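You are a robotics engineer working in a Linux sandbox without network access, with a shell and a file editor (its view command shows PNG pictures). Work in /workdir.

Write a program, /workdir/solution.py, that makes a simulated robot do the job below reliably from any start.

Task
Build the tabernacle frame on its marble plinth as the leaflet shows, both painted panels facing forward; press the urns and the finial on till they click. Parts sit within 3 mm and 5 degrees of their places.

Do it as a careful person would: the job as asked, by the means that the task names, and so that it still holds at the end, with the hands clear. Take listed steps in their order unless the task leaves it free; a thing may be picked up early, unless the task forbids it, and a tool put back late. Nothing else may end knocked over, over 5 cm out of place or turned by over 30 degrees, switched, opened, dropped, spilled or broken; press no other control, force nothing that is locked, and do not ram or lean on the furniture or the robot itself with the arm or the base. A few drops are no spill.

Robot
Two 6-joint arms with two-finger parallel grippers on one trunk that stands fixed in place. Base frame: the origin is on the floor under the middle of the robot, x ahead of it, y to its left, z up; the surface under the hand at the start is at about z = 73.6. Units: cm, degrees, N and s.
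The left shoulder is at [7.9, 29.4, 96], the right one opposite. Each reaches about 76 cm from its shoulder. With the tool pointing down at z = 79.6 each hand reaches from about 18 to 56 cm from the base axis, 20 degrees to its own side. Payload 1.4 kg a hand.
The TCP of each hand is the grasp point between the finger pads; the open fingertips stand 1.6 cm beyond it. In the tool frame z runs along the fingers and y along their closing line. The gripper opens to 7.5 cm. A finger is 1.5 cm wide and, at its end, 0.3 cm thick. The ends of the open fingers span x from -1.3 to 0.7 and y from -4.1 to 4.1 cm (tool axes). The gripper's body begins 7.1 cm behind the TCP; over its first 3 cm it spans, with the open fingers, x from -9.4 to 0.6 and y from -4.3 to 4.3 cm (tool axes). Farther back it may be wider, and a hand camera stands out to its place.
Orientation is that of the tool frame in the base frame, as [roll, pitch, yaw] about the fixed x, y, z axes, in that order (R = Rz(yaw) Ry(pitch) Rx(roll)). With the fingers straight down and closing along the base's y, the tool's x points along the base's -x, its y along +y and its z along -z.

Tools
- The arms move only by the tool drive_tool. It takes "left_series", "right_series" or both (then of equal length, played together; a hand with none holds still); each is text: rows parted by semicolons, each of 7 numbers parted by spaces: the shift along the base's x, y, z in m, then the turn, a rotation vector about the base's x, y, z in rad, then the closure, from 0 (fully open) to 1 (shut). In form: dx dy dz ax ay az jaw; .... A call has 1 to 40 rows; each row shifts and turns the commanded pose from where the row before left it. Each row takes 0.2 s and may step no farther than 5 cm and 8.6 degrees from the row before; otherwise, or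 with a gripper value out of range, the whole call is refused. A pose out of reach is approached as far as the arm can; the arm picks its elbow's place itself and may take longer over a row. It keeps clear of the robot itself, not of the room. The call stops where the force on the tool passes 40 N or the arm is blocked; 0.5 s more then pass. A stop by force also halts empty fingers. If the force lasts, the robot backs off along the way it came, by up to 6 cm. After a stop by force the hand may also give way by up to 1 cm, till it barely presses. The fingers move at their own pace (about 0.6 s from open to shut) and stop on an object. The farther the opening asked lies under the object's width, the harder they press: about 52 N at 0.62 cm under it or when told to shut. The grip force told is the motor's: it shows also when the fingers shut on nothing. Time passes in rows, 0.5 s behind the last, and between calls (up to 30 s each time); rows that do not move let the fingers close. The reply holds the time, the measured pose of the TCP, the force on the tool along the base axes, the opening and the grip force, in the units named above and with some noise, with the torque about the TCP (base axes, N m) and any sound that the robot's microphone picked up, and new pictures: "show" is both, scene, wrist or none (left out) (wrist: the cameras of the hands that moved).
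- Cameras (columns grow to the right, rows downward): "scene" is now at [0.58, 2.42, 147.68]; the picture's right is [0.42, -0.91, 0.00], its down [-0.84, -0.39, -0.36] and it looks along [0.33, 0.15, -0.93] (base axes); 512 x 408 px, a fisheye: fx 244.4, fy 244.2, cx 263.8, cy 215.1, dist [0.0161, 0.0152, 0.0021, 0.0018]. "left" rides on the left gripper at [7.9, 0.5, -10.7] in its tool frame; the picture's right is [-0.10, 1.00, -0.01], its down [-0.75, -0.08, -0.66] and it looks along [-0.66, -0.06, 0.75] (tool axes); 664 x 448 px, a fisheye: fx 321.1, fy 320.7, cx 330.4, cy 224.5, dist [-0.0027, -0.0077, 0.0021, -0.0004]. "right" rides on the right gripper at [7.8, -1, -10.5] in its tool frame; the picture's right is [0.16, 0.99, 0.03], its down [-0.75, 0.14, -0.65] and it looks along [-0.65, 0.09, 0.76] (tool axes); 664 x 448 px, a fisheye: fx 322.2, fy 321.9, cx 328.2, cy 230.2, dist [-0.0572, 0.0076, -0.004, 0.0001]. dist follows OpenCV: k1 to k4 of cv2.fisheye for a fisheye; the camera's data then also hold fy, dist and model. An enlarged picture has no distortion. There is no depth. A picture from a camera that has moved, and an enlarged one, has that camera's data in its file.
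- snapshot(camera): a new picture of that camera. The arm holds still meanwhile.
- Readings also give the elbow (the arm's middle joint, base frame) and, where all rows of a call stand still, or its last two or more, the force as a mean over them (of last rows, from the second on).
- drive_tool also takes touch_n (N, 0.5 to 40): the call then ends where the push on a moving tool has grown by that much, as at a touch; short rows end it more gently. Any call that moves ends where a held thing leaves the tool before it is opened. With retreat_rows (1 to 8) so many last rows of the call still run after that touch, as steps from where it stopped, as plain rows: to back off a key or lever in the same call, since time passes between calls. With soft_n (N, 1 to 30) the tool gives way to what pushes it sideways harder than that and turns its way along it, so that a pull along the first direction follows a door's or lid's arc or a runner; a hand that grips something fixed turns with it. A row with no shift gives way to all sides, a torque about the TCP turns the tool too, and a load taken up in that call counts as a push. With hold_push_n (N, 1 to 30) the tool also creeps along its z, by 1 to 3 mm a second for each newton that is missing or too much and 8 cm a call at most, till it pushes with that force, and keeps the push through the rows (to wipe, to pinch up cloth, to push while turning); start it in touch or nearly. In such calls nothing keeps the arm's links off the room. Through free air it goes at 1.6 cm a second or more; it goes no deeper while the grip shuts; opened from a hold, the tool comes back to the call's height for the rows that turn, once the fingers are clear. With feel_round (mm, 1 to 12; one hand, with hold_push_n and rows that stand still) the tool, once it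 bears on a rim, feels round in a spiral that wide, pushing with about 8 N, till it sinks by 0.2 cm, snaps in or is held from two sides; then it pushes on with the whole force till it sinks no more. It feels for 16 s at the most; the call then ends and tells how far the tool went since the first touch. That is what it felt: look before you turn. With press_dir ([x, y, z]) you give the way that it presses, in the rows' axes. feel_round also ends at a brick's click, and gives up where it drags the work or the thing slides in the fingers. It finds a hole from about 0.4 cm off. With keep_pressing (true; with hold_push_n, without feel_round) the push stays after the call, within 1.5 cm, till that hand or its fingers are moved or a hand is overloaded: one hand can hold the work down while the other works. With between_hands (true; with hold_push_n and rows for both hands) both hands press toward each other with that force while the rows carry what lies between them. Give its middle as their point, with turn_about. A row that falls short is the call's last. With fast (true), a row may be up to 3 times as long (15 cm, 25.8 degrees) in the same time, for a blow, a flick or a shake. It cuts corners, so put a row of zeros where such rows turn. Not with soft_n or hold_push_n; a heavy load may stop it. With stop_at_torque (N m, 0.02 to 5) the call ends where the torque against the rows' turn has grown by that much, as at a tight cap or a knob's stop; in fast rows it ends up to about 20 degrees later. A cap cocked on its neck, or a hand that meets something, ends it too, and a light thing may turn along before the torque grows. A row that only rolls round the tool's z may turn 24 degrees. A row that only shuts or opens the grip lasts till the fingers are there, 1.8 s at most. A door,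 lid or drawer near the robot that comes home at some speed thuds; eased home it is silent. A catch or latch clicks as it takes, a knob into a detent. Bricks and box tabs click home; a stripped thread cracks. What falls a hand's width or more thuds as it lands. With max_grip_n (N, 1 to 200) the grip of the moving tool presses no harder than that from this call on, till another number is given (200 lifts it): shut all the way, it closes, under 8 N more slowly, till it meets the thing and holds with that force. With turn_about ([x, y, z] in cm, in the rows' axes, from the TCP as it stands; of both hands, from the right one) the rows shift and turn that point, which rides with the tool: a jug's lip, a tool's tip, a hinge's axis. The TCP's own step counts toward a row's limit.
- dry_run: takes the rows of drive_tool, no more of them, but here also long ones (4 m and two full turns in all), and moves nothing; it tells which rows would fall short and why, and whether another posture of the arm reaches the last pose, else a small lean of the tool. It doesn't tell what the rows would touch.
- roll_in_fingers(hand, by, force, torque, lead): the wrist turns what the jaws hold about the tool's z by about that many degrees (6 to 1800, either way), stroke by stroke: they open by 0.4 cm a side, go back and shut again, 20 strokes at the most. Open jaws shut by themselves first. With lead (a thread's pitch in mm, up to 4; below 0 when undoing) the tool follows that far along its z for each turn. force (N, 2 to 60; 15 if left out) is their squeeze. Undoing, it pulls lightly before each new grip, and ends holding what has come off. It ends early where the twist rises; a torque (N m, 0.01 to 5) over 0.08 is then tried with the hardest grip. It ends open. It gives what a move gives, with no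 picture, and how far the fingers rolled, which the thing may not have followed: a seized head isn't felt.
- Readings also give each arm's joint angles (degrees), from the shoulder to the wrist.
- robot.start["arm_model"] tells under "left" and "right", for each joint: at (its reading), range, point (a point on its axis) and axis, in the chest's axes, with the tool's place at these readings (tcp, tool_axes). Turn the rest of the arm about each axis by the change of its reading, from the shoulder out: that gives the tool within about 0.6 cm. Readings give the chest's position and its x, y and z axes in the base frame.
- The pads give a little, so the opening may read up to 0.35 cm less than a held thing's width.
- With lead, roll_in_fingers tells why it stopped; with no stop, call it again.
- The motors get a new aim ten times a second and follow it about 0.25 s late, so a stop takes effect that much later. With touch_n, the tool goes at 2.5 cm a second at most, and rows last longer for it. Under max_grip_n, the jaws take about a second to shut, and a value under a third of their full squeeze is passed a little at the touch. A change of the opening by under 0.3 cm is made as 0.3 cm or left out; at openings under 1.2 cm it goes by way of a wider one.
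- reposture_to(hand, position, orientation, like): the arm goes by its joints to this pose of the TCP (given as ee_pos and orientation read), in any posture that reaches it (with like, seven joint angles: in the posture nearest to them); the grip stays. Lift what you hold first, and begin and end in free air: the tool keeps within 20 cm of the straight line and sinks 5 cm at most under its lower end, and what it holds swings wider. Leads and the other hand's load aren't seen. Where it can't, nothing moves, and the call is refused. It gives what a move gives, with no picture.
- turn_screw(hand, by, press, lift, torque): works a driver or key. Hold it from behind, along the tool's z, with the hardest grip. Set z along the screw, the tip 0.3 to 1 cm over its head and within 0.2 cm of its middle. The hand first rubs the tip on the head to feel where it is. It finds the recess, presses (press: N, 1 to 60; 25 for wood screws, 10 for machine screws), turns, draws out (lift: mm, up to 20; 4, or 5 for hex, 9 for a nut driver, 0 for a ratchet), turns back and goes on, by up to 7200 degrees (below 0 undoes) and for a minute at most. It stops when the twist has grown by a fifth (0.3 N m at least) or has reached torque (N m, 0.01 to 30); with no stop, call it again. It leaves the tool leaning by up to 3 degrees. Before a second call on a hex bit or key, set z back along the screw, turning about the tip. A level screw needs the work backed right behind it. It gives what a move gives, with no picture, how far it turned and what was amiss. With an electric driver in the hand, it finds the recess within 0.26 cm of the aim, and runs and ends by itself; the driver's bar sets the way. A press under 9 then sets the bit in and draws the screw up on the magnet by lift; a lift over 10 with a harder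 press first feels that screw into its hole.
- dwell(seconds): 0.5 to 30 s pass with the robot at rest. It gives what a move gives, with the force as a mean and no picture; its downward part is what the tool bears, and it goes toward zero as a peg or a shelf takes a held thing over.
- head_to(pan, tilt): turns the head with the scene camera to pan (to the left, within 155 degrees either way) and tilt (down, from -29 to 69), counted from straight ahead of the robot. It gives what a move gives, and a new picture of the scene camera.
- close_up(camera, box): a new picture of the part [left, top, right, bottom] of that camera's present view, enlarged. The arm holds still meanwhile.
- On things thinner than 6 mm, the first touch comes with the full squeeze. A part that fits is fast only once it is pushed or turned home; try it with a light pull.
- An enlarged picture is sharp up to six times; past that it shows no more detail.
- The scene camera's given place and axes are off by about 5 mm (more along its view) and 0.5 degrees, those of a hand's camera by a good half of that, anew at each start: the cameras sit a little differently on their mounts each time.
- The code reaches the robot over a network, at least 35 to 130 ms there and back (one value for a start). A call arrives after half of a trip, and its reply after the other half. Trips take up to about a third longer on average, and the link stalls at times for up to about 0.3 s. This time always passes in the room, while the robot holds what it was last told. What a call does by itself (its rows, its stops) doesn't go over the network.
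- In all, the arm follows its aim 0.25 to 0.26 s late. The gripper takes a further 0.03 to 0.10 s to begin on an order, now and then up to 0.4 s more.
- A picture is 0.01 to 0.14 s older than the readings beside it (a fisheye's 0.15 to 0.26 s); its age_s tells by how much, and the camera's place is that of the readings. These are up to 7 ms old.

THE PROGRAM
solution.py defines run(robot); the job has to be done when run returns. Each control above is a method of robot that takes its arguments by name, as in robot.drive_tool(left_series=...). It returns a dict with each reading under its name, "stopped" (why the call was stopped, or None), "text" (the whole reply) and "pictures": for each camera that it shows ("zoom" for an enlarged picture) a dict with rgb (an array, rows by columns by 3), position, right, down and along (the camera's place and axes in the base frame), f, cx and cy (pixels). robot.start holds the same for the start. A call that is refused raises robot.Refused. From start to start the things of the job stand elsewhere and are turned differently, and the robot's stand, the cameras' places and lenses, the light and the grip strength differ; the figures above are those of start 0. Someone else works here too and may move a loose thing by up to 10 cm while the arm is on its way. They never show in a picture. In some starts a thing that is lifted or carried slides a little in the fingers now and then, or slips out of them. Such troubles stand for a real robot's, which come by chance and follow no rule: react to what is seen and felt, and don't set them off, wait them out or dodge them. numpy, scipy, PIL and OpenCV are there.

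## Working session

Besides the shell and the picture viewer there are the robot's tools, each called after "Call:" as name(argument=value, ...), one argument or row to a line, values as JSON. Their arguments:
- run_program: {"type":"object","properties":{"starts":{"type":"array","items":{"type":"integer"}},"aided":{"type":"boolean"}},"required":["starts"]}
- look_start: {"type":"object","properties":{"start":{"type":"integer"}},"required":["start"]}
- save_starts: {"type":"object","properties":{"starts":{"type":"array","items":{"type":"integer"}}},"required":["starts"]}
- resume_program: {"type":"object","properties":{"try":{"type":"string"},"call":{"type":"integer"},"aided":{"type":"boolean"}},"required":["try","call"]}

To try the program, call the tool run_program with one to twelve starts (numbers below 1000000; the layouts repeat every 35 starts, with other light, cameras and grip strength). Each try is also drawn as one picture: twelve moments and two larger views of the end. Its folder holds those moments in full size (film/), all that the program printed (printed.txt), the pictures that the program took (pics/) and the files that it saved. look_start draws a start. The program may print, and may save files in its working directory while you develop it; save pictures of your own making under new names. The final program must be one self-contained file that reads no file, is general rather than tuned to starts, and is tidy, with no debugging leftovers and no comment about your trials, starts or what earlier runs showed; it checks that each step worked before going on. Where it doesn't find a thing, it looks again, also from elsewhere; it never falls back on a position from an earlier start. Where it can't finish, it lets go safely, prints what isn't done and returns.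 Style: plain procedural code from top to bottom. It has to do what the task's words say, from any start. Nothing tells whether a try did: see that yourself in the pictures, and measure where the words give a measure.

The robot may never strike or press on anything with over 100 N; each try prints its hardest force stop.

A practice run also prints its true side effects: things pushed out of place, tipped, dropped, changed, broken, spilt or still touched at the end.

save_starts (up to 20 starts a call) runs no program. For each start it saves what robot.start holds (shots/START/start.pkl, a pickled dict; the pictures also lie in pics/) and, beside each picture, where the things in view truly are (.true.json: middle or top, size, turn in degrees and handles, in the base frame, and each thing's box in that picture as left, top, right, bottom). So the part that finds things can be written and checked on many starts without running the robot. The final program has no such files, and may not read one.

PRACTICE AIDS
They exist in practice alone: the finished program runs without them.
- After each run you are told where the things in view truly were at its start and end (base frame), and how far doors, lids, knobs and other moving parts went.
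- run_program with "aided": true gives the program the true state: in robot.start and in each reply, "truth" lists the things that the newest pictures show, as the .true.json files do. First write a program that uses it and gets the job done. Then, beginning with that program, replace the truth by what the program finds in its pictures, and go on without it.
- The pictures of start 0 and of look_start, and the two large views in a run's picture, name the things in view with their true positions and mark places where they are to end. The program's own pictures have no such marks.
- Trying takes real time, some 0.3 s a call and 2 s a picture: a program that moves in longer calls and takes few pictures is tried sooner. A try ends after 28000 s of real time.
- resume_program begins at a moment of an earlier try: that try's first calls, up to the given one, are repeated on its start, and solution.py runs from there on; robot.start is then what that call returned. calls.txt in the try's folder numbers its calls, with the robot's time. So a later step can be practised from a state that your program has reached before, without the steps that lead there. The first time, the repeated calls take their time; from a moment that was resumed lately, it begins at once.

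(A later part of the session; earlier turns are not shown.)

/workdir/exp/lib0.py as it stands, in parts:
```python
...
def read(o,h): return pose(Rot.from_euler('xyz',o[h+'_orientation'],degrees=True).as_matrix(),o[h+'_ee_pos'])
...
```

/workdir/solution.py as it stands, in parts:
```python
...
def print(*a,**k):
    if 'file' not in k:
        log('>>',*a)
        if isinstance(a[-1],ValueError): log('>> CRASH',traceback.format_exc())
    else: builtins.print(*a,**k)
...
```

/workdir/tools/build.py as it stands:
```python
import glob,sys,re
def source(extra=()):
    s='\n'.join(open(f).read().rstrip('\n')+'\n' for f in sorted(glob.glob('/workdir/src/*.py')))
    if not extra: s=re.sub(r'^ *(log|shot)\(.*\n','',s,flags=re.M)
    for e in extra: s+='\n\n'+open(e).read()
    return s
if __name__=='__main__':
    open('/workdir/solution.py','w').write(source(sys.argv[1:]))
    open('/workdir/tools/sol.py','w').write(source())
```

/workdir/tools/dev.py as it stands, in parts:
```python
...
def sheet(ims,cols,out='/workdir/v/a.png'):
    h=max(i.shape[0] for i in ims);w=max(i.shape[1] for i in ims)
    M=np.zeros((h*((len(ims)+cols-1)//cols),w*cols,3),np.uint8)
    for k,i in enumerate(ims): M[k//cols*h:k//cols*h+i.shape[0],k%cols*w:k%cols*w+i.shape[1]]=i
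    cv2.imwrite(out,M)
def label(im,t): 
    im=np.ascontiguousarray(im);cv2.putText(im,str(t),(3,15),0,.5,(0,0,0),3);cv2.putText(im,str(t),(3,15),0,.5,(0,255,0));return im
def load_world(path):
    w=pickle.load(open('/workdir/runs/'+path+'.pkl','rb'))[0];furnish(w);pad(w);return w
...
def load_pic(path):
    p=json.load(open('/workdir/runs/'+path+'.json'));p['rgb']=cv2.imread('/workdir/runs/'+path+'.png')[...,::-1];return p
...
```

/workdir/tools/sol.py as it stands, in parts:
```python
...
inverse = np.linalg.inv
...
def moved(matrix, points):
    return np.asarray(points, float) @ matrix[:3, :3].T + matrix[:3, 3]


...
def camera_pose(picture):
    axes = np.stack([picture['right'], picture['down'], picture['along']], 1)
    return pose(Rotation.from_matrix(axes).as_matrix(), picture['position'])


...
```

View /workdir/v/a.png

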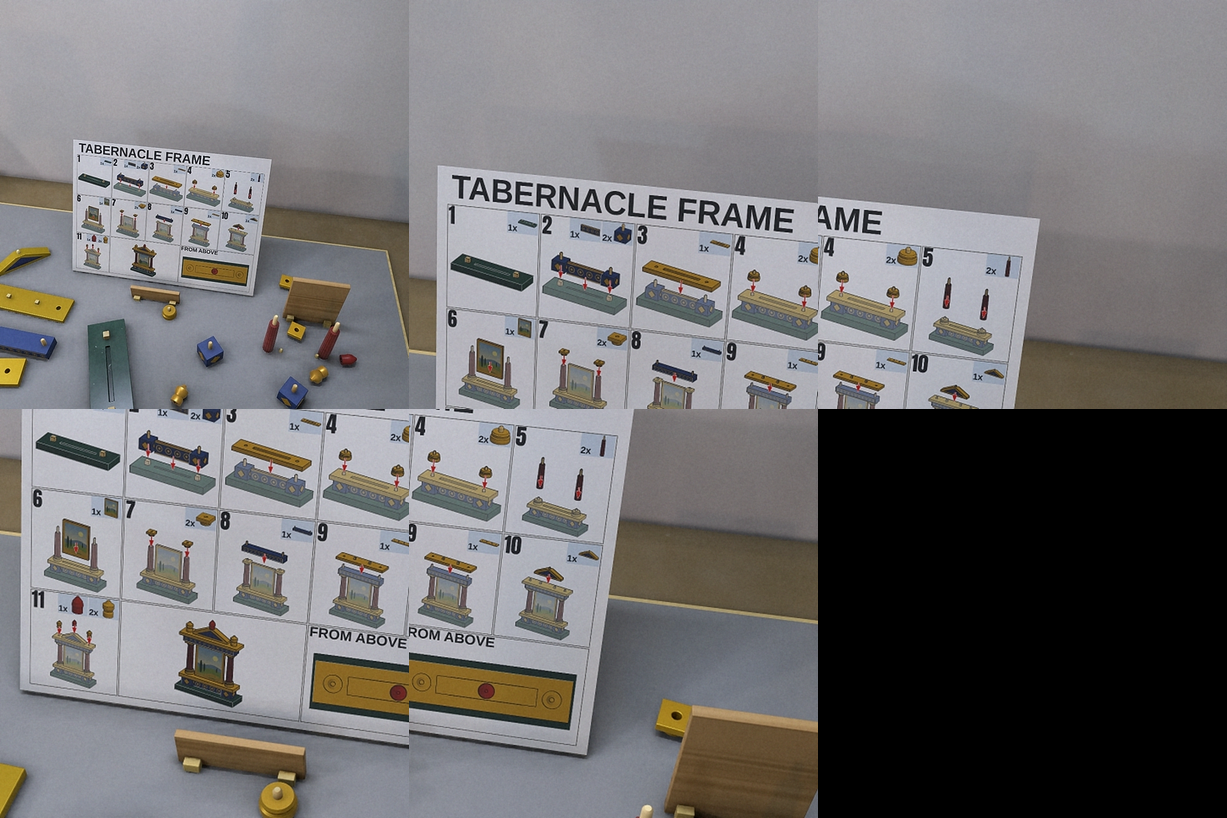

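```bash
cd /workdir && python - <<'E'
import json,glob,collections
c=collections.Counter();top=collections.Counter();names=collections.Counter()
for f in glob.glob('shots/*/pics/*.true.json'):
    d=json.load(open(f)); top.update(d.keys())
    for t in d['things']: c.update(t.keys()); names[t['name']]+=1
print(top,c,names)
for s in range(35):
    for f in glob.glob(f'shots/{s}/pics/*.true.json'):
        p=[t for t in json.load(open(f))['things'] if 'plinth' in t['name']]
        if p: print(s,p[0]['yaw'],end=' | ');break
E
echo; python tools/build.py; awk 'length>120{print FILENAME":"FNR": "length}' solution.py | wc -l; wc solution.py; cat src/00_head.py src/10_geom.py src/60_arm.py
```

```text
Counter({'time_s': 120, 'things': 120}) Counter({'name': 1920, 'centre': 1920, 'size': 1920, 'yaw': 1920, 'tilt': 1920, 'foot_top_z': 1920, 'box': 1731}) Counter({'red column': 240, 'blue pedestal': 237, 'column base': 237, 'column capital': 225, 'gilt urn': 141, 'marble plinth': 120, 'blue apron panel': 120, 'gilt sill': 120, 'landscape panel': 120, 'blue frieze': 120, 'gilt cornice': 120, 'gilt pediment': 120})
0 17.0 | 1 -75.0 | 2 -148.0 | 3 67.0 | 4 76.0 | 5 148.0 | 6 132.0 | 7 -106.0 | 8 -79.0 | 9 -168.0 | 10 -103.0 | 11 -167.0 | 12 -103.0 | 13 2.0 | 14 -50.0 | 15 -31.0 | 16 83.0 | 17 -64.0 | 18 -84.0 | 19 -87.0 | 20 -2.0 | 21 -107.0 | 22 -84.0 | 23 -89.0 | 24 91.0 | 25 -113.0 | 26 -83.0 | 27 -71.0 | 28 -108.0 | 29 -162.0 | 30 96.0 | 31 -103.0 | 32 -87.0 | 33 -93.0 | 34 110.0 | 
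17
  2394  15074 119512 solution.py
"""Build the tabernacle frame on its plinth with two soft arms.

Lengths are in cm and angles in degrees. A pose is a 4 x 4 matrix in the base frame.
"""
import itertools
import re

import cv2
import numpy as np
from scipy import ndimage
from scipy.optimize import least_squares
from scipy.sparse.csgraph import dijkstra
from scipy.spatial import ConvexHull, cKDTree
from scipy.spatial.distance import cdist
from scipy.spatial.transform import Rotation


# ---------------------------------------------------------------- poses

X, Y, Z = np.eye(3)
inverse = np.linalg.inv


def length(v):
    return np.sqrt(dot(v, v))


def unit(v):
    return v / np.maximum(length(v), 1e-12)[..., None]


def dot(a, b):
    return np.einsum('...k,...k->...', a, b)


def pose(axes, position):
    matrix = np.eye(4)
    matrix[:3, :3], matrix[:3, 3] = axes, position
    return matrix


def shift(offset):
    return pose(np.eye(3), offset)


def turn(vector, about=np.zeros(3)):
    """Rotation by a rotation vector in degrees, about a point."""
    axes = Rotation.from_rotvec(vector, degrees=True).as_matrix()
    return pose(axes, about - axes @ about)


def turn_between(start, end):
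    return Rotation.from_matrix(end[:3, :3] @ start[:3, :3].T).as_rotvec(degrees=True)


def moved(matrix, points):
    return np.asarray(points, float) @ matrix[:3, :3].T + matrix[:3, 3]


def angle(a, b):
    return np.degrees(np.arccos(np.clip(dot(unit(a), unit(b)), -1, 1)))


def heading(v):
    return np.degrees(np.arctan2(v[..., 1], v[..., 0]))


def compass(count):
    a = np.arange(count) * 2 * np.pi / count
    return np.stack([np.cos(a), np.sin(a), 0 * a], -1)


def spaced(a, b, step):
    """Points along a segment, none of them on its ends."""
    count = int(length(b - a) / step) + 1
    return a + ((np.arange(count) + 0.5) / count)[:, None] * (b - a)


# ---------------------------------------------------------------- arms
# An arm's true pose differs from its readings. The model of that difference has 23 numbers: shift and turn
# of the foot, six joint offsets, four sags, shift and turn of the camera's mount, and reach lost at full stretch.
# What the latest picture shows beyond that model is the trim, which holds till the arm travels on.

ERROR_SPREAD = np.repeat([2.5, 1.5, 3.0, 0.4, 0.3, 0.4, 0.5], [3, 3, 6, 4, 3, 3, 1])
STIFFNESS = np.repeat([122, 17.5], 3)  # N cm per degree
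FULL_OPENING = 7.5


def make_arm(start, name):
    model = start['arm_model'][name]
    real = length(np.array(model['axis'])) > 0.5
    point, axis, at = (np.array(model[key])[real] for key in ('point', 'axis', 'at'))
    tool_axes = np.array(model['tool_axes'])
    upper, fore = point[2] - point[1], point[3] - point[2]
    drop = point[4] - point[3] - dot(point[4] - point[3], axis[4]) * axis[4]
    arm = {'name': name, 'side': np.sign(axis[0][2]), 'limits': np.array(model['range'])[real],
           'foot': np.array([*point[0][:2], point[1][2]]) + start['chest position'],
           'links': [length((point[1] - point[0])[:2]), length(upper), length(fore), length(drop)],
           'crook': at[2] - angle(upper, fore), 'tip': tool_axes @ (model['tcp'] - point[3] - drop),
           'errors': 0 * ERROR_SPREAD, 'trim': np.eye(4), 'sightings': [], 'held': None, 'pressed': None,
           'opening': FULL_OPENING, 'grey': np.zeros(2, np.float32)}
    read_arm(arm, start)
    arm['aim'] = arm['read']
    arm['mount'] = inverse(arm['read']) @ camera_pose(start['pictures'][name])
    return arm


def read_arm(arm, reply):
    name = arm['name']
    axes = Rotation.from_euler('xyz', reply[name + '_orientation'], degrees=True).as_matrix()
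    arm['read'] = pose(axes, reply[name + '_ee_pos'])
    arm['joints'] = solve_joints(arm, arm['read'])[0]
    arm['width'] = reply[name + '_grip_width']
    arm['force'] = np.array(reply.get(name + '_mean force', reply[name + '_wrist_force']))
    carry_along(arm)


def carry_along(arm):
    if arm['held']:
        arm['held']['pose'] = tool_pose(arm) @ arm['held']['in_hand']


def hinge(offset, axis, degrees):
    """Poses that shift and then turn about a coordinate axis, one for each angle."""
    matrix = np.tile(shift(offset), np.shape(degrees) + (1, 1))
    i, j = (axis + 1) % 3, (axis + 2) % 3
    matrix[..., i, i] = matrix[..., j, j] = np.cos(np.radians(degrees))
    matrix[..., j, i] = np.sin(np.radians(degrees))
    matrix[..., i, j] = -matrix[..., j, i]
    return matrix


def link_poses(arm, joints):
    """Poses of the six links and of the tool, as the readings would give them."""
    (out, upper, fore, drop), side, q = arm['links'], arm['side'], np.moveaxis(joints, -1, 0)
    steps = [hinge(arm['foot'], 2, side * q[0]), hinge(out * X, 1, q[1]), hinge(upper * Z, 1, q[2] - arm['crook']),
             hinge(fore * Z, 1, q[3] + arm['crook']), hinge(drop * Z, 0, side * (q[4] - 90)),
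             hinge(0 * Z, 2, side * q[5]), shift(arm['tip'])]
    return list(itertools.accumulate(steps, np.matmul))


def solve_joints(arm, tools):
    """Joint angles at which the readings give these tool poses, and the cosine of the elbow's bend."""
    (out, upper, fore, drop), side = arm['links'], arm['side']
    x, z = tools[..., :3, 0], tools[..., :3, 2]
    wrist = tools[..., :3, 3] - tools[..., :3, :3] @ arm['tip'] - arm['foot']
    radial = unit(wrist * [1, 1, 0])
    swing = np.arcsin(np.clip(dot(z, np.cross(Z, radial)), -1, 1))
    pitch = np.pi - np.arctan2(dot(z, radial), -z[..., 2])
    far, high = dot(wrist, radial) - out - drop * np.sin(pitch), wrist[..., 2] - drop * np.cos(pitch)
    stretch = (far ** 2 + high ** 2 - upper ** 2 - fore ** 2) / (2 * upper * fore)
    bend = np.arccos(np.clip(stretch, -1, 1))
    shoulder = np.arctan2(far, high) - np.arctan2(fore * np.sin(bend), upper + fore * np.cos(bend))
    elbow = bend + np.radians(arm['crook'])
    unrolled = radial * np.cos(pitch)[..., None] - Z * np.sin(pitch)[..., None]
    roll = np.arctan2(dot(np.cross(unrolled, x), z), dot(unrolled, x))
    joints = [side * np.radians(heading(radial)), shoulder, elbow, pitch - shoulder - elbow,
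              np.pi / 2 - side * swing, side * roll]
    return np.degrees(np.stack(joints, -1)), stretch


def joint_errors(arm, joints, errors):
    links = link_poses(arm, joints)
    weight = links[5][..., :3, 3] + 4 * links[5][..., :3, 2]
    wrong = np.zeros(np.shape(joints)) + errors[6:12]
    for k, axis, lever in ((1, 1, 30), (2, 1, 30), (3, 1, 12), (4, 0, 12)):
        torque = np.cross(weight - links[k][..., :3, 3], -Z)
        wrong[..., k] += errors[11 + k] * dot(torque, links[k][..., :3, axis]) / lever
    return wrong


def foot_error(arm, errors):
    return arm['trim'] @ shift(errors[:3]) @ turn(errors[3:6], arm['foot'])


def least_bend(joints, errors):
    """A foot that seems to stand forward lends a straight arm no reach: the elbow seems to keep this much bend."""
    lost = (0.48 * errors[9] + errors[22]) * np.cos(np.radians(joints[..., 0]))
    return 22.6 * np.sqrt(np.maximum(lost, 1e-6))


def with_bend(arm, joints, bend):
    return joints + np.multiply.outer(bend + arm['crook'] - joints[..., 2], [0, -0.5, 1, -0.5, 0, 0])


def true_links(arm, joints, errors=None):
    errors = arm['errors'] if errors is None else errors
    foot, least = foot_error(arm, errors), least_bend(joints, errors)
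    bend = np.maximum(joints[..., 2] - arm['crook'], least / np.sqrt(2))
    seeming = with_bend(arm, joints, np.hypot(bend, least ** 2 / bend / 2))
    return [foot @ link for link in link_poses(arm, seeming + joint_errors(arm, joints, errors))]


def true_mount(arm, errors=None):
    errors = arm['errors'] if errors is None else errors
    return arm['mount'] @ shift(errors[16:19]) @ turn(errors[19:22])


def tool_pose(arm):
    return true_links(arm, arm['joints'])[-1]


def joints_for(arm, tools):
    """Joint readings that truly put the tool at these poses, and the degrees left to the nearest limit."""
    joints, stretch = solve_joints(arm, inverse(foot_error(arm, arm['errors'])) @ tools)
    joints = joints - joint_errors(arm, joints - arm['errors'][6:12], arm['errors'])
    seeming, least = np.maximum(joints[..., 2] - arm['crook'], 0), least_bend(joints, arm['errors'])
    spare = np.sqrt(np.maximum(seeming ** 2 - least ** 2, 0))
    joints = with_bend(arm, joints, (np.hypot(seeming, least) + spare) / 2)
    room = np.minimum(joints - arm['limits'][:, 0], arm['limits'][:, 1] - joints).min(-1)
    return joints, np.where(stretch < 1, np.minimum(room, spare - 8), -90)


def overdrive(arm, joints, points, force=-Z):
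    """Degrees by which the joints' command must lead for a point of the hand to exert a force."""
    torques = [dot(np.cross(points - link[..., :3, 3], force), link[..., :3, axis]) * (1 if axis == 1 else arm['side'])
               for link, axis in zip(true_links(arm, joints), (2, 1, 1, 1, 0, 2))]
    return np.stack(torques, -1) / STIFFNESS


def misfits(arm, errors, sightings):
    """How far the model's camera poses lie from those that the pictures gave, in units of their noise.

    Sightings from much the same posture count as one.
    """
    seen, joints, weights = (np.array([s[key] for s in sightings]) for key in ('pose', 'joints', 'weight'))
    model = true_links(arm, joints, errors)[-1] @ true_mount(arm, errors)
    turns = Rotation.from_matrix(seen[:, :3, :3] @ model[:, :3, :3].transpose(0, 2, 1)).as_rotvec()
    misses = np.einsum('nij,nj->ni', weights, np.hstack([seen[:, :3, 3] - model[:, :3, 3], turns]))
    discount = (1 + dot(misses, misses) / 16) ** 0.3 * np.sqrt((cdist(joints, joints) < 12).sum(1))
    return np.append(misses / discount[:, None], errors / ERROR_SPREAD)


def calibrate(arm):
    arm['trim'] = np.eye(4)
    arm['errors'] = least_squares(lambda errors: misfits(arm, errors, arm['sightings']), arm['errors'],
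                                  x_scale=ERROR_SPREAD, ftol=1e-3).x
```

```bash
cd /workdir && cat src/62_body.py src/65_move.py src/70_look.py
```

```text
# ---------------------------------------------------------------- clearance
# The arms are covered with balls (x, y, z, radius); the fingers' balls are tight, the others generous.

def beads(a, b, radius, count):
    return table(np.linspace(a, b, count), radius)


def finger_balls():
    rows = []
    for z in (1.52, 1.25, 0.85, 0.35, -0.3, -1.1, -2, -3.2, -4.6, -6):
        low, high, thick = (np.interp(z, FINGER_SECTIONS[:, 0], column) for column in FINGER_SECTIONS.T[1:])
        rows.append(beads((low + thick / 2, thick / 2, z), (high - thick / 2, thick / 2, z), thick / 2, 4))
    return np.vstack(rows)


# Along a finger: z, its range in x, and its thickness.
FINGER_SECTIONS = np.array([(-6, -9.2, 1.1, 3), (-4.8, -8.5, 1.1, 3), (-3.4, -4.4, 1, 2.9), (-2, -3.2, 0.95, 2),
                            (0, -1.6, 0.75, 1.1), (1.7, -0.55, 0.55, 0.3)])
FINGER_SHAPES = {side: shape([piece([np.array([(x, side * y, z) for z, low, high, thick in FINGER_SECTIONS
                                               for x in (low, high) for y in (0, thick)])])]) for side in ENDS}
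FINGER = finger_balls()
PALM = np.vstack([beads((-8.2, y, -8), (-0.6, y, -8), 2.1, 4) for y in (-2.8, -0.9, 0.9, 2.8)]
                 + [beads((-7.4, 0, -11.5), (-4.4, 0, -11.5), 3.7, 2)])
LINK_BALLS = [beads(-5 * Z, 0 * Z, 5.5, 2), beads(4 * Z, 26.4 * Z, 5.2, 6), beads((-5.8, 0, 1.4), 25.2 * Z, 4.4, 7),
              np.vstack([beads((-3, 0, 3.5), (-7.5, 0, 7.4), 4, 3)]), beads(-Z, 2 * Z, 3.9, 2)]


def placed_balls(poses, balls):
    centres = balls[:, :3] @ np.swapaxes(poses[..., :3, :3], -1, -2) + poses[..., None, :3, 3]
    return np.concatenate([centres, np.broadcast_to(balls[:, 3:], centres.shape[:-1] + (1,))], -1)


def hand_balls(arm, opening):
    finger = FINGER + [0, opening / 2, 0, 0]
    camera = moved(arm['mount'], -1.0 * Z)
    return np.vstack([finger, finger * [1, -1, 1, 1], PALM, beads((0, 0, -11.3), camera, 1.1, 6), [[*camera, 2.5]]])


def arm_balls(arm, joints, opening):
    links = true_links(arm, joints)
    return np.concatenate([placed_balls(link, balls) for link, balls in zip(links, LINK_BALLS)]
                          + [placed_balls(links[-1], hand_balls(arm, opening))], -2)


def gaps(balls, things, most):
    """Each ball's distance from the nearest of the things, or the given most if that is less."""
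    centres, radii = np.ascontiguousarray(balls.reshape(-1, 4)[:, :3].T), balls[..., 3].ravel()
    found = np.full(len(radii), float(most))
    low, high = centres - radii - most, centres + radii + most
    for thing in things:
        form, corners = thing['shape'], moved(thing['pose'], thing['shape']['corners'])
        overlap = (low < corners.max(0)[:, None]) & (high > corners.min(0)[:, None])
        near = np.flatnonzero(overlap[0] & overlap[1] & overlap[2])
        local = thing['pose'][:3, :3].T @ (centres[:, near] - thing['pose'][:3, 3:])
        for planes, box in zip(form['planes'], form['boxes'][..., None]) if len(near) else ():
            apart = np.sqrt((np.maximum(np.maximum(box[0] - local, local - box[1]), 0) ** 2).sum(0))
            nearer = np.flatnonzero(apart - radii[near] < found[near])
            by_planes = (planes[:, :3] @ local[:, nearer] + planes[:, 3:]).max(0)
            apart = np.where(by_planes > 0, np.maximum(by_planes, apart[nearer]), by_planes)
            found[near[nearer]] = np.minimum(found[near[nearer]], apart - radii[near[nearer]])
    return found.reshape(balls.shape[:-1])


def ball_gaps(balls, others, most):
    flat = balls.reshape(-1, 4)
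    apart, nearest = cKDTree(others[:, :3]).query(flat[:, :3], distance_upper_bound=most + 11)
    return np.minimum(apart - np.append(others[:, 3], 0)[nearest] - flat[:, 3], most).reshape(balls.shape[:-1])

# ---------------------------------------------------------------- moving

PARKED = np.array([16.0, -35, 75, 50, 90, 0])
CM_PER_DEGREE = np.array([0.8, 0.8, 0.7, 0.4, 0.3, 0.2])


class Setback(Exception):
    """A step did not work; the message says why."""


def other_arm(world, arm):
    return without(world['arms'], arm)[0]


def present_balls(arm):
    return arm_balls(arm, arm['joints'], arm['width'])


def robot_balls(world):
    return np.vstack([present_balls(arm) for arm in world['arms']])


def obstacles(world, *ignored):
    return without(blockers(world) + world['room'] + world['ghosts'], *ignored)


def arm_gaps(arm, balls, things, most):
    """The distance of each ball beyond the shoulder from the things; the camera's also from its own arm."""
    found = gaps(balls[:, 3:], things, most)
    to_camera = length(balls[:, :15, :3] - balls[:, -1:, :3]) - balls[:, :15, 3] - balls[:, -1:, 3]
    found[:, -1] = np.minimum(found[:, -1], to_camera.min(1))
    return found


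def clearance(world, arm, joints, most):
    held = arm['held']
    balls = arm_balls(arm, joints, max(arm['width'], arm['opening']))
    if held:
        points = np.vstack([held['shape']['edges'][::5, :3], held['shape']['skin'][::13, :3]])
        load = placed_balls(true_links(arm, joints)[-1] @ held['in_hand'], table(points, 0.1))
        balls = np.concatenate([balls[:, :-1], load, balls[:, -1:]], 1)
    return np.minimum(arm_gaps(arm, balls, obstacles(world, held), most).min(1),
                      ball_gaps(balls, present_balls(other_arm(world, arm)), most + 2).min(1) - 2)


def waypoints(world, arm, ends):
    """Joint angles that a path might pass: back and up from its ends, then at random ever wider around it."""
    tools, chance, count = true_links(arm, ends)[-1], world['chance'], 500
    retreats = np.vstack([shift(up * Z) @ tools @ shift(-back * Z) for back in (0, 3, 7, 13) for up in (0, 3, 7, 13)])
    scattered = ends[0] + np.clip(chance.uniform(-0.3, 1.3, (count, 1)), 0, 1) * (ends[1] - ends[0])
    scattered += chance.normal(size=(count, 6)) * np.linspace(2, 25, count)[:, None] / np.sqrt(CM_PER_DEGREE)
    joints = np.clip(np.vstack([joints_for(arm, retreats[2:])[0], scattered]),
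                     np.maximum(arm['limits'][:, 0] + 3, [-90, -90, arm['crook'] + 25, -90, 20, -180]),
                     np.minimum(arm['limits'][:, 1] - 3, [120, 120, 170, 81, 160, 180]))
    return joints[wrist_reach(arm, joints) > 7]


def joint_distances(first, second):
    return cdist(np.atleast_2d(first) * CM_PER_DEGREE, np.atleast_2d(second) * CM_PER_DEGREE)


def joint_line(a, b):
    return np.linspace(a, b, int(joint_distances(a, b)[0, 0] / 1.2) + 3)


def shortest_path(world, arm, nodes, free):
    """A short way from the first node to the second that is free throughout and keeps the hand low."""
    heights = link_poses(arm, nodes)[-1][:, 2, 3] - world['mat']['pose'][2, 3]
    costs, checked = (joint_distances(nodes, nodes) + 5) * (1 + np.add.outer(heights, heights) / 100), set()
    for _ in range(len(nodes)):
        total, before = dijkstra(costs, indices=0, return_predecessors=True)
        if np.isinf(total[1]):
            break
        route = [1]
        while route[0]:
            route.insert(0, before[route[0]])
        for a, b in (pair for pair in zip(route, route[1:]) if pair not in checked):
            if not free(joint_line(nodes[a], nodes[b])).all():
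                costs[a, b] = costs[b, a] = 0
                break
            checked.add((a, b))
        else:
            return list(nodes[route])
    return None


def winding_path(ends, nodes, free):
    """Any free way between the ends, found by growing a tree of routes from each toward the nodes."""
    trees = [[[end]] for end in ends]

    def grow(tree, node):
        route = tree[joint_distances([route[-1] for route in tree], node).argmin()]
        line = joint_line(route[-1], node)
        count = np.append(free(line), False).argmin()
        tree.append(route + [node if count == len(line) else line[count * 2 // 3]])
        return count == len(line)

    for node, side in itertools.product(nodes, (0, 1)):
        grow(trees[side], node)
        if grow(trees[1 - side], trees[side][-1][-1]):
            route, kept = trees[0][-1] + trees[1][-1][-2::-1], [0]
            while kept[-1] < len(route) - 1:
                kept.append(max(k for k in range(kept[-1] + 1, len(route))
                                if k == kept[-1] + 1 or free(joint_line(route[kept[-1]], route[k])).all()))
            return [route[k] for k in kept]
    return None


def plan_path(world, arm, goal, wanted):
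    """Joint angles that lead to the goal, with the wanted margin to everything or as much of it as can be had."""
    ends = np.array([arm['joints'], goal])
    at_ends = clearance(world, arm, ends, wanted + 1) - 0.15
    for margin in (wanted, 1.8, 1, 0.4):

        def free(joints):
            needed = (at_ends + margin / 15 * joint_distances(joints, ends)).min(1)
            return clearance(world, arm, joints, margin + 0.1) >= np.minimum(needed, margin)

        nodes = waypoints(world, arm, ends)
        nodes = nodes[free(nodes)]
        path = shortest_path(world, arm, np.vstack([ends, nodes[:120]]), free) or winding_path(ends, nodes, free)
        if path:
            return path
    raise Setback('no clear way for the %s arm' % arm['name'])


def wrist_reach(arm, joints):
    links = link_poses(arm, joints)
    return dot(links[4][..., :3, 3] - arm['foot'], links[0][..., :3, 0])


def between(start, end, shares):
    offset, twist = (end - start)[:3, 3], turn_between(start, end)
    return [shift(share * offset) @ turn(share * twist, start[:3, 3]) @ start for share in shares]


def short_steps(start, end):
    """The way between two readings, in steps that one row may take."""
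    count = int(max(length((end - start)[:3, 3]) / 4.9, length(turn_between(start, end)) / 8.5)) + 1
    poses = between(start, end, np.linspace(0, 1, count + 1))
    return list(zip(poses, poses[1:]))


def series(steps, opening):
    rows = [[*(b - a)[:3, 3] / 100, *np.radians(turn_between(a, b)), 1 - opening / FULL_OPENING] for a, b in steps]
    return '; '.join(' '.join('%.6f' % value for value in row) for row in rows)


def drive(world, arm, readings, touching=False, **options):
    """Command the arm so that, unhindered, it would give these readings.

    The arm's aim is the reading that its command stands for; after a move in free air that is the actual one.
    """
    robot = world['robot']
    steps = [step for a, b in zip([arm['aim'], *readings], readings) for step in short_steps(a, b)]
    for some in (steps[first:first + 40] for first in range(0, len(steps), 40)):
        try:
            reply = robot.drive_tool(**{arm['name'] + '_series': series(some, arm['opening'])}, **options)
        except robot.Refused as why:
            raise Setback('a move of the %s arm was refused: %s' % (arm['name'], why))
        for each in world['arms']:
            read_arm(each, reply)
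        sound = re.search('heard:.*(snap|click|pop)', reply['text'])
        if sound and arm['pressed']:
            arm['pressed']['clicked'] = sound[1] != 'pop'
        world['unsure'] |= bool(re.search('heard:.*thud', reply['text']))
        end, cut_short = some[-1][1], reply['stopped'] or 'out of reach' in reply['text']
        astray = not touching and length((end - arm['read'])[:3, 3]) > (2 if cut_short else 4.5)
        arm['aim'] = end if (touching or astray) and not cut_short else arm['read']
        if reply['stopped'] or astray:
            raise Setback('the %s arm was %s' % (arm['name'], reply['stopped'] or 'held up'))


def eased(readings_at, stride, paces=np.ones(9)):
    """Readings along a way given as a function of 0 to 1, with a gentle start and end; paces below 1 slow it."""
    marks = np.linspace(0, 1, len(paces))
    rough = readings_at(marks)
    rows = np.cumsum([0] + [max(length((b - a)[:3, 3]) / stride, length(turn_between(a, b)) / 7, 1e-6) / pace
                            for a, b, pace in zip(rough, rough[1:], np.minimum(paces[1:], paces[:-1]))])
    time = np.linspace(0, 1, int(1.5 * rows[-1]) + 3)[1:]
    return list(readings_at(np.interp(time * time * (3 - 2 * time), rows / rows[-1], marks)))


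def follow(world, arm, path):
    """Move by the joints; as they lag unevenly, go slowly where things are near."""
    readings = []
    for a, b in zip(path, path[1:]):
        paces = np.maximum(clearance(world, arm, joint_line(a, b), 6) / 6, 0.33) if 'room' in world else np.ones(9)
        readings += eased(lambda shares: link_poses(arm, a + shares[:, None] * (b - a))[-1],
                          3 if arm['held'] else 4.4, paces)
    drive(world, arm, readings + readings[-1:])


def travel(world, arm, goal, margin=3):
    arm['trim'] = np.eye(4)
    if np.abs(goal - arm['joints']).max() > 1.5:
        follow(world, arm, plan_path(world, arm, goal, margin))


def travel_to(world, arm, tool):
    arm['trim'] = np.eye(4)
    travel(world, arm, joints_for(arm, tool)[0])


def park(world, arm):
    if np.abs(PARKED - arm['joints']).max() > 6:
        travel(world, arm, PARKED)


def readings_for(arm, tools):
    joints, room = joints_for(arm, np.array([tool_pose(arm), *tools]))
    if room[1:].min() < min(room[0], 0) - 2:
        raise Setback('the %s arm cannot reach that far' % arm['name'])
    return link_poses(arm, joints[1:] + arm['joints'] - joints[0])[-1]


def glide(world, arm, tool, stride=1.5, touching=False):
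    """Move the tool on a straight line."""
    start, end = arm['aim'], readings_for(arm, [tool])[0]
    drive(world, arm, eased(lambda shares: between(start, end, shares), stride) + [end, end], touching)


def home_in(world, arm, tool, within):
    """Go to a nearby pose, and make up for what the joints' friction leaves."""
    misses = [(tool - tool_pose(arm))[:3, 3]]
    while length(misses[-1]) > within and len(misses) < (5 if length(misses[-1]) > 0.5 else 4):
        glide(world, arm, tool)
        misses.append((tool - tool_pose(arm))[:3, 3])
        before, after = length(misses[-2]), misses[-1] @ unit(misses[-2])
        if len(misses) > 2 and min(before, after) > max(0.8, 0.6 * before):
            arm['aim'] = shift(sum(misses[1:])) @ arm['aim']
            glide(world, arm, tool_pose(arm))
            raise Setback('the %s hand is held up' % arm['name'])


def swoop(world, arm, tool, aside):
    """Rise to one side, then come straight down to a pose; from there the tool goes on downward without swerving."""
    across, roll = unit(np.cross(Z, tool[:3, 3] - arm['foot'])), -2 * arm['side'] * np.sign(arm['joints'][5] - 45)
    top = shift(2 * Z + aside + np.copysign(0.6, across @ aside + 1e-6) * across) @ tool @ turn(roll * Z)
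    rising = [shift(aside + height * Z) @ tool for height in (0.3, 1)]
    sinking = [shift(height * Z + np.clip(height - 0.45, 0, 0.8) * aside) @ tool
               for height in (2, 1.7, 1.3, 0.9, 0.55, 0.3, 0.1, 0, 0)]
    drive(world, arm, readings_for(arm, rising + [top, top] + sinking))


def wiggle(world, arm, tool):
    """Shake the tool about a pose in a narrowing spiral."""
    offsets = np.linspace(0.5, 0, 13)[:, None] * np.resize(compass(4), (13, 3))
    drive(world, arm, readings_for(arm, [shift(offset) @ tool for offset in [*offsets, 0 * Z]]), touching=True)


def set_opening(world, arm, opening, **options):
    arm['opening'] = float(np.clip(opening, 0, FULL_OPENING))
    drive(world, arm, [arm['aim']] * 3, **options)

# ---------------------------------------------------------------- looking

DOWN = turn(180 * Y)
ATTITUDES = np.array([turn(-tilt * Y) @ turn(swing * X) @ DOWN @ turn(roll * Z) for tilt in range(-15, 91, 15)
                      for swing in range(-50, 51, 25) for roll in range(-100, 101, 25)])


def enlarged(world, name, view, points, least=20):
    """A picture of the square that holds these points in a camera's view."""
    pixels = project(view, points)
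    half = min(max(np.ptp(pixels, axis=0).max() / 2, least), view['size'].min() / 2 - 1)
    centre = np.clip((pixels.min(0) + pixels.max(0)) / 2, half, view['size'] - half)
    box = [int(v) for v in (*(centre - half), *(centre + half))]
    return world['robot'].close_up(camera=name, box=box)['pictures']['zoom']


def survey(world, level):
    """The whole work top, in enlarged pictures of the scene camera."""
    spots = [(30, y) for y in (58, 29, 4, -20, -45)] + [(66, y) for y in (56, 23, -8, -40)]
    tiles = [enlarged(world, 'scene', world['overview'], [(*spot, level)], 55) for spot in spots]
    return make_view(mosaic(tiles), world['scene'], robot_balls(world))


def landmarks(world, *ignored):
    return without(world['parts'] + [world['mat'], world['racks']], *ignored, *(arm['held'] for arm in world['arms']))


def screens(world, arm):
    """What hides things from a hand's camera; the held part is taken wider, lest its edges pass for theirs."""
    return [dict(thing, halo=0.2) if thing is arm['held'] else thing for thing in blockers(world)]


def without_fingers(balls):
    return balls[balls[:, 3] > FINGER[:, 3].max()]


def glance(world, part, things):
    """An enlarged view of a part from the scene camera, in a list that is empty if the part is hidden."""
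    camera, balls, middle = dict(world['scene']), without_fingers(robot_balls(world)), middle_of(part)
    if seen_contour(dict(world['overview'], balls=balls), part, things)[2].sum() < 20:
        return []
    around = middle + (part['shape']['radius'] + 3) * compass(4) @ camera['pose'][:3, :3].T
    view = make_view(mosaic([enlarged(world, 'scene', world['overview'], around, 35)], 1200), camera, balls)
    fit([view], landmarks(world, part), things, [freedom([camera], middle, 0.1, 0.1)], (0.15, 0.1, 0.07, 0.04))
    return [view]


def locate_hand(world, arm, picture, ignored=()):
    """Find where a hand's camera truly was, from the known things in its picture, and learn from that."""
    arm['trim'] = np.eye(4)
    joints = solve_joints(arm, camera_pose(picture) @ inverse(arm['mount']))[0]
    expected = true_links(arm, joints)[-1] @ true_mount(arm)
    camera = {'grey': arm['grey']}
    view, own_balls = make_view(picture, camera), arm_balls(arm, joints, arm['width'])
    targets, things = landmarks(world, *ignored), screens(world, arm)

    def put_camera(at):
        camera['pose'] = at
        view['balls'] = np.vstack([placed_balls(at @ inverse(expected), own_balls),
                                   present_balls(other_arm(world, arm))])

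    least_doubt, tried = max(1.2 * 0.6 ** len(arm['sightings']), 0.2), [(0.55, expected, np.eye(6))]
    for doubt, swings in ((least_doubt, (9, 3) if least_doubt > 0.2 else ()), (0.6, ()), (0.8, (5, 2))):
        put_camera(expected)
        for degrees in swings:
            swing_into_line(view, targets, things, degrees * doubt)
            put_camera(camera['pose'])
        free = freedom([camera], eye_of(view), 1.5 * doubt, 3 * doubt)
        spreads = np.geomspace(1.5 * doubt, 0.05, 10 if doubt > 0.2 else 6)
        certainty = inverse(fit([view], targets, things, [free], spreads)) - 0.999 * np.eye(6)
        noise = 4 * free['basis'] @ inverse(certainty) @ free['basis'].T
        matched, shown = agreement([view], targets, things)
        tried.append((matched * (shown > 100) - 0.03 * (doubt != least_doubt), camera['pose'], noise))
        if best(tried)[0] > 0.72:
            break
    view['matched'], seen, noise = best(tried)
    model_noise = np.diag(np.repeat([0.6, 0.016], 3) * least_doubt) ** 2
    belief = model_noise @ inverse(model_noise + noise)
    step = belief @ np.append((seen - expected)[:3, 3], np.radians(turn_between(expected, seen)))
    put_camera(shift(step[:3]) @ turn(np.degrees(step[3:]), expected[:3, 3]) @ expected)
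    view['play'] = np.linalg.cholesky(belief @ noise)
    if seen is not expected:
        weight = inverse(np.linalg.cholesky(noise + np.diag(np.repeat([0.04, 0.0015], 3) ** 2)))
        arm['sightings'].append({'pose': seen, 'joints': joints, 'weight': weight})
        calibrate(arm)
    return view


def camera_freedom(view, *riders):
    """The play that is left in the pose of a hand's camera."""
    return {'members': [view['camera'], *riders], 'centre': eye_of(view), 'basis': view['play']}


def look(world, arm, ignored=()):
    """A view from a hand; afterwards the hand's pose agrees with it."""
    picture = world['robot'].snapshot(camera=arm['name'])['pictures'][arm['name']]
    view = locate_hand(world, arm, picture, ignored)
    arm['read'] = camera_pose(picture) @ inverse(arm['mount'])
    arm['joints'] = solve_joints(arm, arm['read'])[0]
    trim_to(arm, view['camera'])
    return view


def trim_to(arm, camera):
    arm['trim'] = camera['pose'] @ inverse(tool_pose(arm) @ true_mount(arm)) @ arm['trim']
    carry_along(arm)


def viewpoint(world, arm, points, distances, cost, margin=2.0, ignored=()):
    """The cheapest joint angles from which the hand's camera shows the points, with that cost."""
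    centre, mount = points.mean(0), true_mount(arm)
    tools = shift(centre) @ turn(heading(centre - arm['foot']) * Z) @ ATTITUDES
    tools = np.vstack([tools @ shift(-moved(mount, far * unit(Z - 0.3 * Y))) for far in distances])
    joints, room = joints_for(arm, tools)
    usable = (room > 8) & (wrist_reach(arm, joints) > 10)
    joints, eyes = joints[usable], (tools[usable] @ mount)[:, :3, 3]
    costs, found = cost(joints, eyes), [(np.inf, None)]
    for k in np.argsort(costs):
        if costs[k] > found[-1][0]:
            break
        balls = np.vstack([arm_balls(arm, joints[k], arm['width']), present_balls(other_arm(world, arm))])
        total = costs[k] + 10 * hidden(eyes[k], points, without(blockers(world), *ignored), balls).mean()
        if total < found[-1][0] and clearance(world, arm, joints[[k]], margin + 1) > margin:
            found.append((total, joints[k]))
    return found[-1]


def learn_arm(world, arm):
    """Look at the parts from several unlike postures, to learn how the arm differs from its readings."""
    for _ in range(12):
        if len(arm['sightings']) >= 7:
            return
        middles = np.array([middle_of(part) for part in world['parts']])
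        known = np.array([s['joints'] for s in arm['sightings']] + [arm['joints']])
        step = 45 + 20 * len(arm['sightings'])

        def novelty(joints, eyes):
            return np.abs(cdist(joints * [2, 1, 1, 1, 1, 0.6], known * [2, 1, 1, 1, 1, 0.6]).min(1) - step) / 10

        spots = moved(world['mat']['pose'], [(x, -10, 3) for x in (-28, -10, 10, 28)])
        spots = [spot for spot in spots if (length(middles - spot) < 22).sum() > 2]
        cost, joints = min((viewpoint(world, arm, spot[None], (26, 33, 40), novelty, 3.5) for spot in spots),
                           key=lambda entry: entry[0])
        if joints is None:
            break
        travel(world, arm, joints, 3.5)
        look(world, arm)
    raise Setback('the %s hand cannot find its bearings' % arm['name'])


def learn_scale(world):
    """The pictures leave the size of the world open; the arms' known lengths settle it."""
    eye = world['scene']['pose'][:3, 3]

    def misses(values):
        grown = [[dict(s, pose=shift(values[0] * (s['pose'][:3, 3] - eye)) @ s['pose']) for s in arm['sightings']]
                 for arm in world['arms']]
        return np.concatenate([values[:1] / 0.02, *map(misfits, world['arms'], values[1:].reshape(2, -1), grown)])

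    for arm in world['arms']:
        arm['trim'] = np.eye(4)
    guess = np.concatenate([[0], *(arm['errors'] for arm in world['arms'])])
    rescale(world, 1 + least_squares(misses, guess, x_scale='jac', ftol=1e-4).x[0])
    for arm in world['arms']:
        calibrate(arm)
```

```bash
cd /workdir && sed -n 1,16p runs/048_start116/calls.txt | cut -c1-120; ls runs/048_start116/pics | head -40 | tr '\n' ' '; cat tools/dev.py | head -60; grep -n "easel" src/25_kit.py
```

```text
1 5.0 s drive_tool
2 10.2 s drive_tool
3 11.4 s head_to
4 11.5 s close_up
5 11.6 s close_up
6 11.7 s close_up
7 11.8 s close_up
8 11.9 s close_up
9 12.0 s close_up
10 12.2 s close_up
11 12.3 s close_up
12 12.4 s close_up
13 34.3 s drive_tool
14 34.4 s snapshot
15 40.5 s drive_tool
16 40.6 s snapshot
000_left.json 000_left.png 000_right.json 000_right.png 000_scene.json 000_scene.png 004_scene.json 004_scene.png 005_zoom.json 005_zoom.png 006_zoom.json 006_zoom.png 007_zoom.json 007_zoom.png 008_zoom.json 008_zoom.png 009_zoom.json 009_zoom.png 010_zoom.json 010_zoom.png 011_zoom.json 011_zoom.png 012_zoom.json 012_zoom.png 013_zoom.json 013_zoom.png 016_left.json 016_left.png 019_left.json 019_left.png 022_left.json 022_left.png 025_left.json 025_left.png 028_left.json 028_left.png 031_left.json 031_left.png 036_right.json 036_right.png import sys,pickle,os,time,json,glob; sys.path.insert(0,'/workdir/tools')
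import build; open('/workdir/tools/sol.py','w').write(build.source())
from sol import *
import sol,lay
np.set_printoptions(precision=2,suppress=True,linewidth=200)
KIND={'marble plinth':'plinth','blue pedestal':'pedestal','column base':'base','red column':'column','column capital':'capital','blue apron panel':'apron','gilt sill':'sill','landscape panel':'landscape','blue frieze':'frieze','gilt cornice':'cornice','gilt pediment':'pediment','gilt urn':'urn','red finial':'finial'}
SC=np.load('/workdir/v/scales.npy')*.9955
PIECES=kit_pieces()
def true_things(truth,s):
    out=[]
    for t in truth:
        if t['tilt'] or t['name'] not in KIND: continue
        k=KIND[t['name']];sh=shape(PIECES[k],SC[s%35])
        out.append(dict(kind=k,shape=sh,pose=shift(t['centre'][:2]+[t['foot_top_z'][0]])@turn(t['yaw']*Z)))
    return out
def rgb_of(view):
    return np.clip(view['rgb']-30,0,255).astype(np.uint8)
def draw(view,things,occ,sc=1):
    im=cv2.resize(rgb_of(view)[...,::-1],None,fx=sc,fy=sc,interpolation=cv2.INTER_CUBIC)
    for t in things:
        p,_,w,_=seen_contour(view,t,occ)
        for u,k in zip(project(view,p),w): cv2.circle(im,tuple(np.round(((u+.5)*sc-.5)*8).astype(int)),4,(0,255,0) if k>.5 else (255,0,255),-1,cv2.LINE_AA,3)
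    return im
def sheet(ims,cols,out='/workdir/v/a.png'):
    h=max(i.shape[0] for i in ims);w=max(i.shape[1] for i in ims)
    M=np.zeros((h*((len(ims)+cols-1)//cols),w*cols,3),np.uint8)
    for k,i in enumerate(ims): M[k//cols*h:k//cols*h+i.shape[0],k%cols*w:k%cols*w+i.shape[1]]=i
    cv2.imwrite(out,M)
def label(im,t): 
    im=np.ascontiguousarray(im);cv2.putText(im,str(t),(3,15),0,.5,(0,0,0),3);cv2.putText(im,str(t),(3,15),0,.5,(0,255,0));return im
def load_world(path):
    w=pickle.load(open('/workdir/runs/'+path+'.pkl','rb'))[0];furnish(w);pad(w);return w
def pad(w):
    for a in w['arms']:
        if len(a['errors'])<23:
            a['errors']=np.append(a['errors'],0)
            if a['sightings']: calibrate(a)
def load_pic(path):
    p=json.load(open('/workdir/runs/'+path+'.json'));p['rgb']=cv2.imread('/workdir/runs/'+path+'.png')[...,::-1];return p
def pic_at(run,call):
    calls=[l.split() for l in open(f'/workdir/runs/{run}/calls.txt')]
    ids=[int(c[0]) for c in calls if c[3] in('snapshot','close_up','head_to')]
    files=sorted((f for f in glob.glob(f'/workdir/runs/{run}/pics/*.png') if '/000_' not in f),key=lambda f:int(f.split('/')[-1].split('_')[0]))
    return load_pic(files[ids.index(call)-len(ids)][len('/workdir/runs/'):-4])
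def with_grips(w):
    w['grips']={k:grips(k,w['shapes'][k],w['scale'],np.array([7.9,0,-10.6])) for k in PINCHES};return w
def view_at(run,c):
    w=load_world('%s/k%04d'%(run,c));p=pic_at(run,c)
    arm=min(w['arms'],key=lambda a:length((a['read']@a['mount'])[:3,3]-p['position']))
    v=locate_hand(w,arm,p);arm['read']=camera_pose(p)@inverse(arm['mount']);arm['joints']=solve_joints(arm,arm['read'])[0];trim_to(arm,v['camera'])
    return w,arm,v
90:    world['easel'] = {'shape': shape([piece([np.array(wedge)])]), 'pose': at @ shift(7.2 * scale * Y)}
92:    world['fixtures'] = [world['racks'], world['easel'], crossbar]
```

```bash
cd /workdir/tools && sed -n 80,100p ../src/25_kit.py; cat > leaf.py <<'E'
from dev import *
ims=[]
for run in sorted(glob.glob('/workdir/runs/04[789]_start*')):
    r=run.split('/')[-1]
    f=sorted(glob.glob(run+'/w*.pkl'))[0]
    w=load_world(r+'/'+f.split('/')[-1][:-4])
    E=w['easel']['pose']
    u,v=np.meshgrid(np.linspace(-21,21,420),np.linspace(27,8,190))
    pts=moved(E,np.stack([u,v*.5,v*.866],-1).reshape(-1,3))
    out=np.zeros((190,420,3),np.uint8)
    for k in (10,13,12,11):
        p=load_pic(r+'/pics/%03d_zoom'%k)
        cam=camera_pose(p); ov=camera_pose(load_pic(r+'/pics/004_scene'))
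        at=w['scene']['pose']@inverse(ov)@cam
        l=moved(inverse(at),pts); px=(l[:,:2]/l[:,2:]*p['f']+[p['cx'],p['cy']]).reshape(190,420,2).astype(np.float32)
        im=cv2.remap(np.ascontiguousarray(p['rgb'][...,::-1]),px[...,0],px[...,1],cv2.INTER_CUBIC)
        ok=((px>1)&(px<510)).all(-1); out[ok]=im[ok]
    ims.append(label(out,r))
sheet(ims[:20],4)
E
python leaf.py
```

```text
def furnish(world):
    """Build the shapes at the world's scale, and put the fixtures where the mat is."""
    scale, mat, at = world['scale'], world['mat'], world['mat']['pose']
    world['shapes'] = {kind: shape(pieces, scale) for kind, pieces in kit_pieces().items()}
    for part in world['parts']:
        part['shape'] = world['shapes'][part['kind']]
    mat['shape'], racks = (shape(pieces, scale) for pieces in mat_pieces())
    mat['shape']['edges'] = mat['shape']['edges'][::7]
    world['racks'] = {'shape': racks, 'pose': at}
    wedge = [(x, y, z) for x in (-21.1, 21.1) for y, z in ((-0.2, 0), (16.5, 0), (14.8, 26.6), (16.5, 26.6))]
    world['easel'] = {'shape': shape([piece([np.array(wedge)])]), 'pose': at @ shift(7.2 * scale * Y)}
    crossbar = {'shape': bulk(((-10, 17), (-43, 43), (78, 86.3))), 'pose': np.eye(4)}
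    world['fixtures'] = [world['racks'], world['easel'], crossbar]
    world['table'] = {'shape': bulk(((-150, 150), (-45, 90), (-20, -MAT_THICKNESS * scale))), 'pose': at}
    left, rear, right = -MAT_SIZE[0] * scale / 2 - 10, MAT_SIZE[1] * scale / 2 + 4, world['wall'] * scale
    beyond = [((right, 150), (-120, 60), (-20, 150)), ((-100, 100), (rear, 90), (-20, 150)),
              ((-150, left), (0, 60), (-20, 40)), ((-150, left), (-45, 0), (-20, 4))]
    mast = {'shape': bulk(((-14, 0), (-6, 6), (80, 160)), ((-14, 7), (-9, 9), (138, 160))), 'pose': np.eye(4)}
    world['room'] = [world['table'], mast] + [{'shape': bulk(box), 'pose': at} for box in beyond]

Traceback (most recent call last):
  File "/workdir/tools/leaf.py", line 13, in <module>
    cam=camera_pose(p); ov=camera_pose(load_pic(r+'/pics/004_scene'))
                                       ~~~~~~~~^^^^^^^^^^^^^^^^^^^^^
  File "/workdir/tools/dev.py", line 39, in load_pic
    p=json.load(open('/workdir/runs/'+path+'.json'));p['rgb']=cv2.imread('/workdir/runs/'+path+'.png')[...,::-1];return p
                ~~~~^^^^^^^^^^^^^^^^^^^^^^^^^^^^^^^
FileNotFoundError: [Errno 2] No such file or directory: '/workdir/runs/047_start107/pics/004_scene.json'
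```

View /workdir/v/a.png

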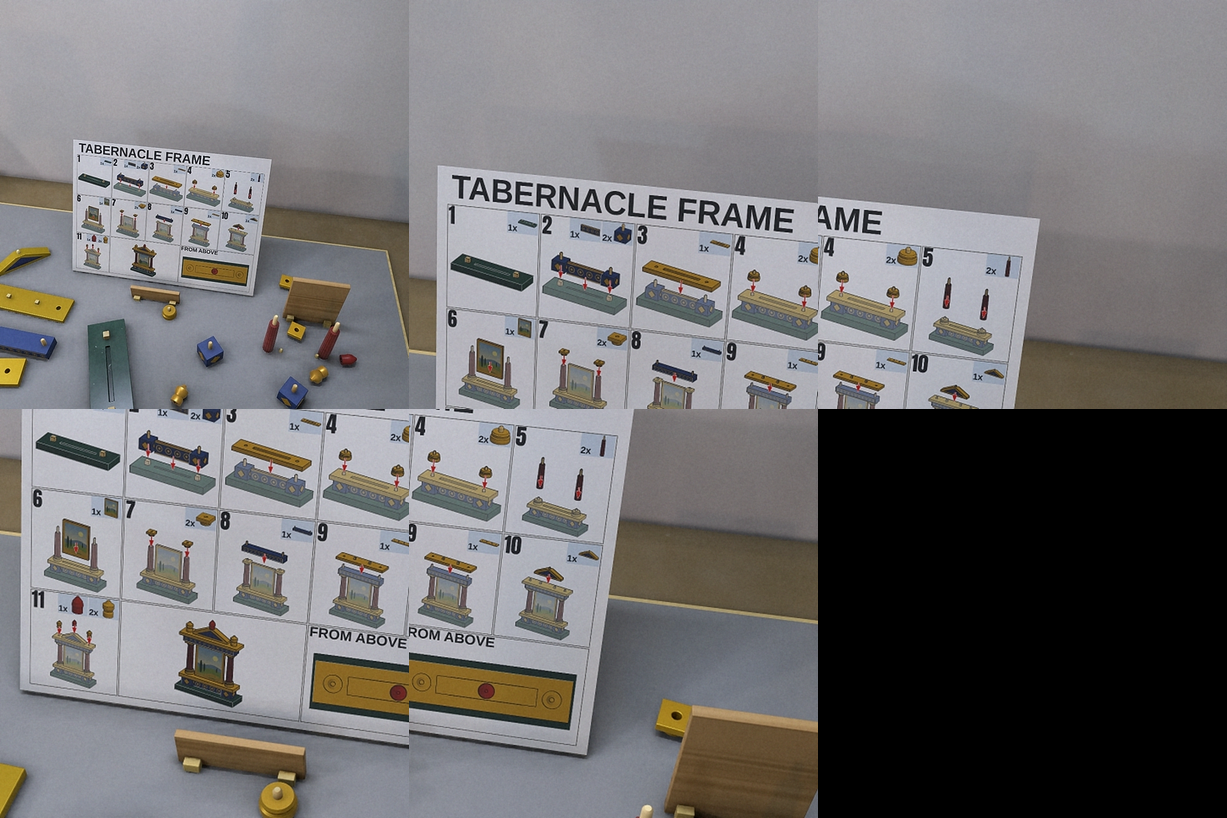

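```bash
cd /workdir/tools && python - <<'E'
s=open('leaf.py').read()
s=s.replace("for k in (10,13,12,11):","Z_=sorted(glob.glob(run+'/pics/0*_zoom.png'))[:9];S_=sorted(glob.glob(run+'/pics/0*_scene.png'))[1]\n    for k in (5,8,7,6):")
s=s.replace("load_pic(r+'/pics/%03d_zoom'%k)","load_pic(Z_[k][14:-4])").replace("load_pic(r+'/pics/004_scene')","load_pic(S_[14:-4])")
open('leaf.py','w').write(s)
E
python leaf.py && echo ok
```

```text
ok
```

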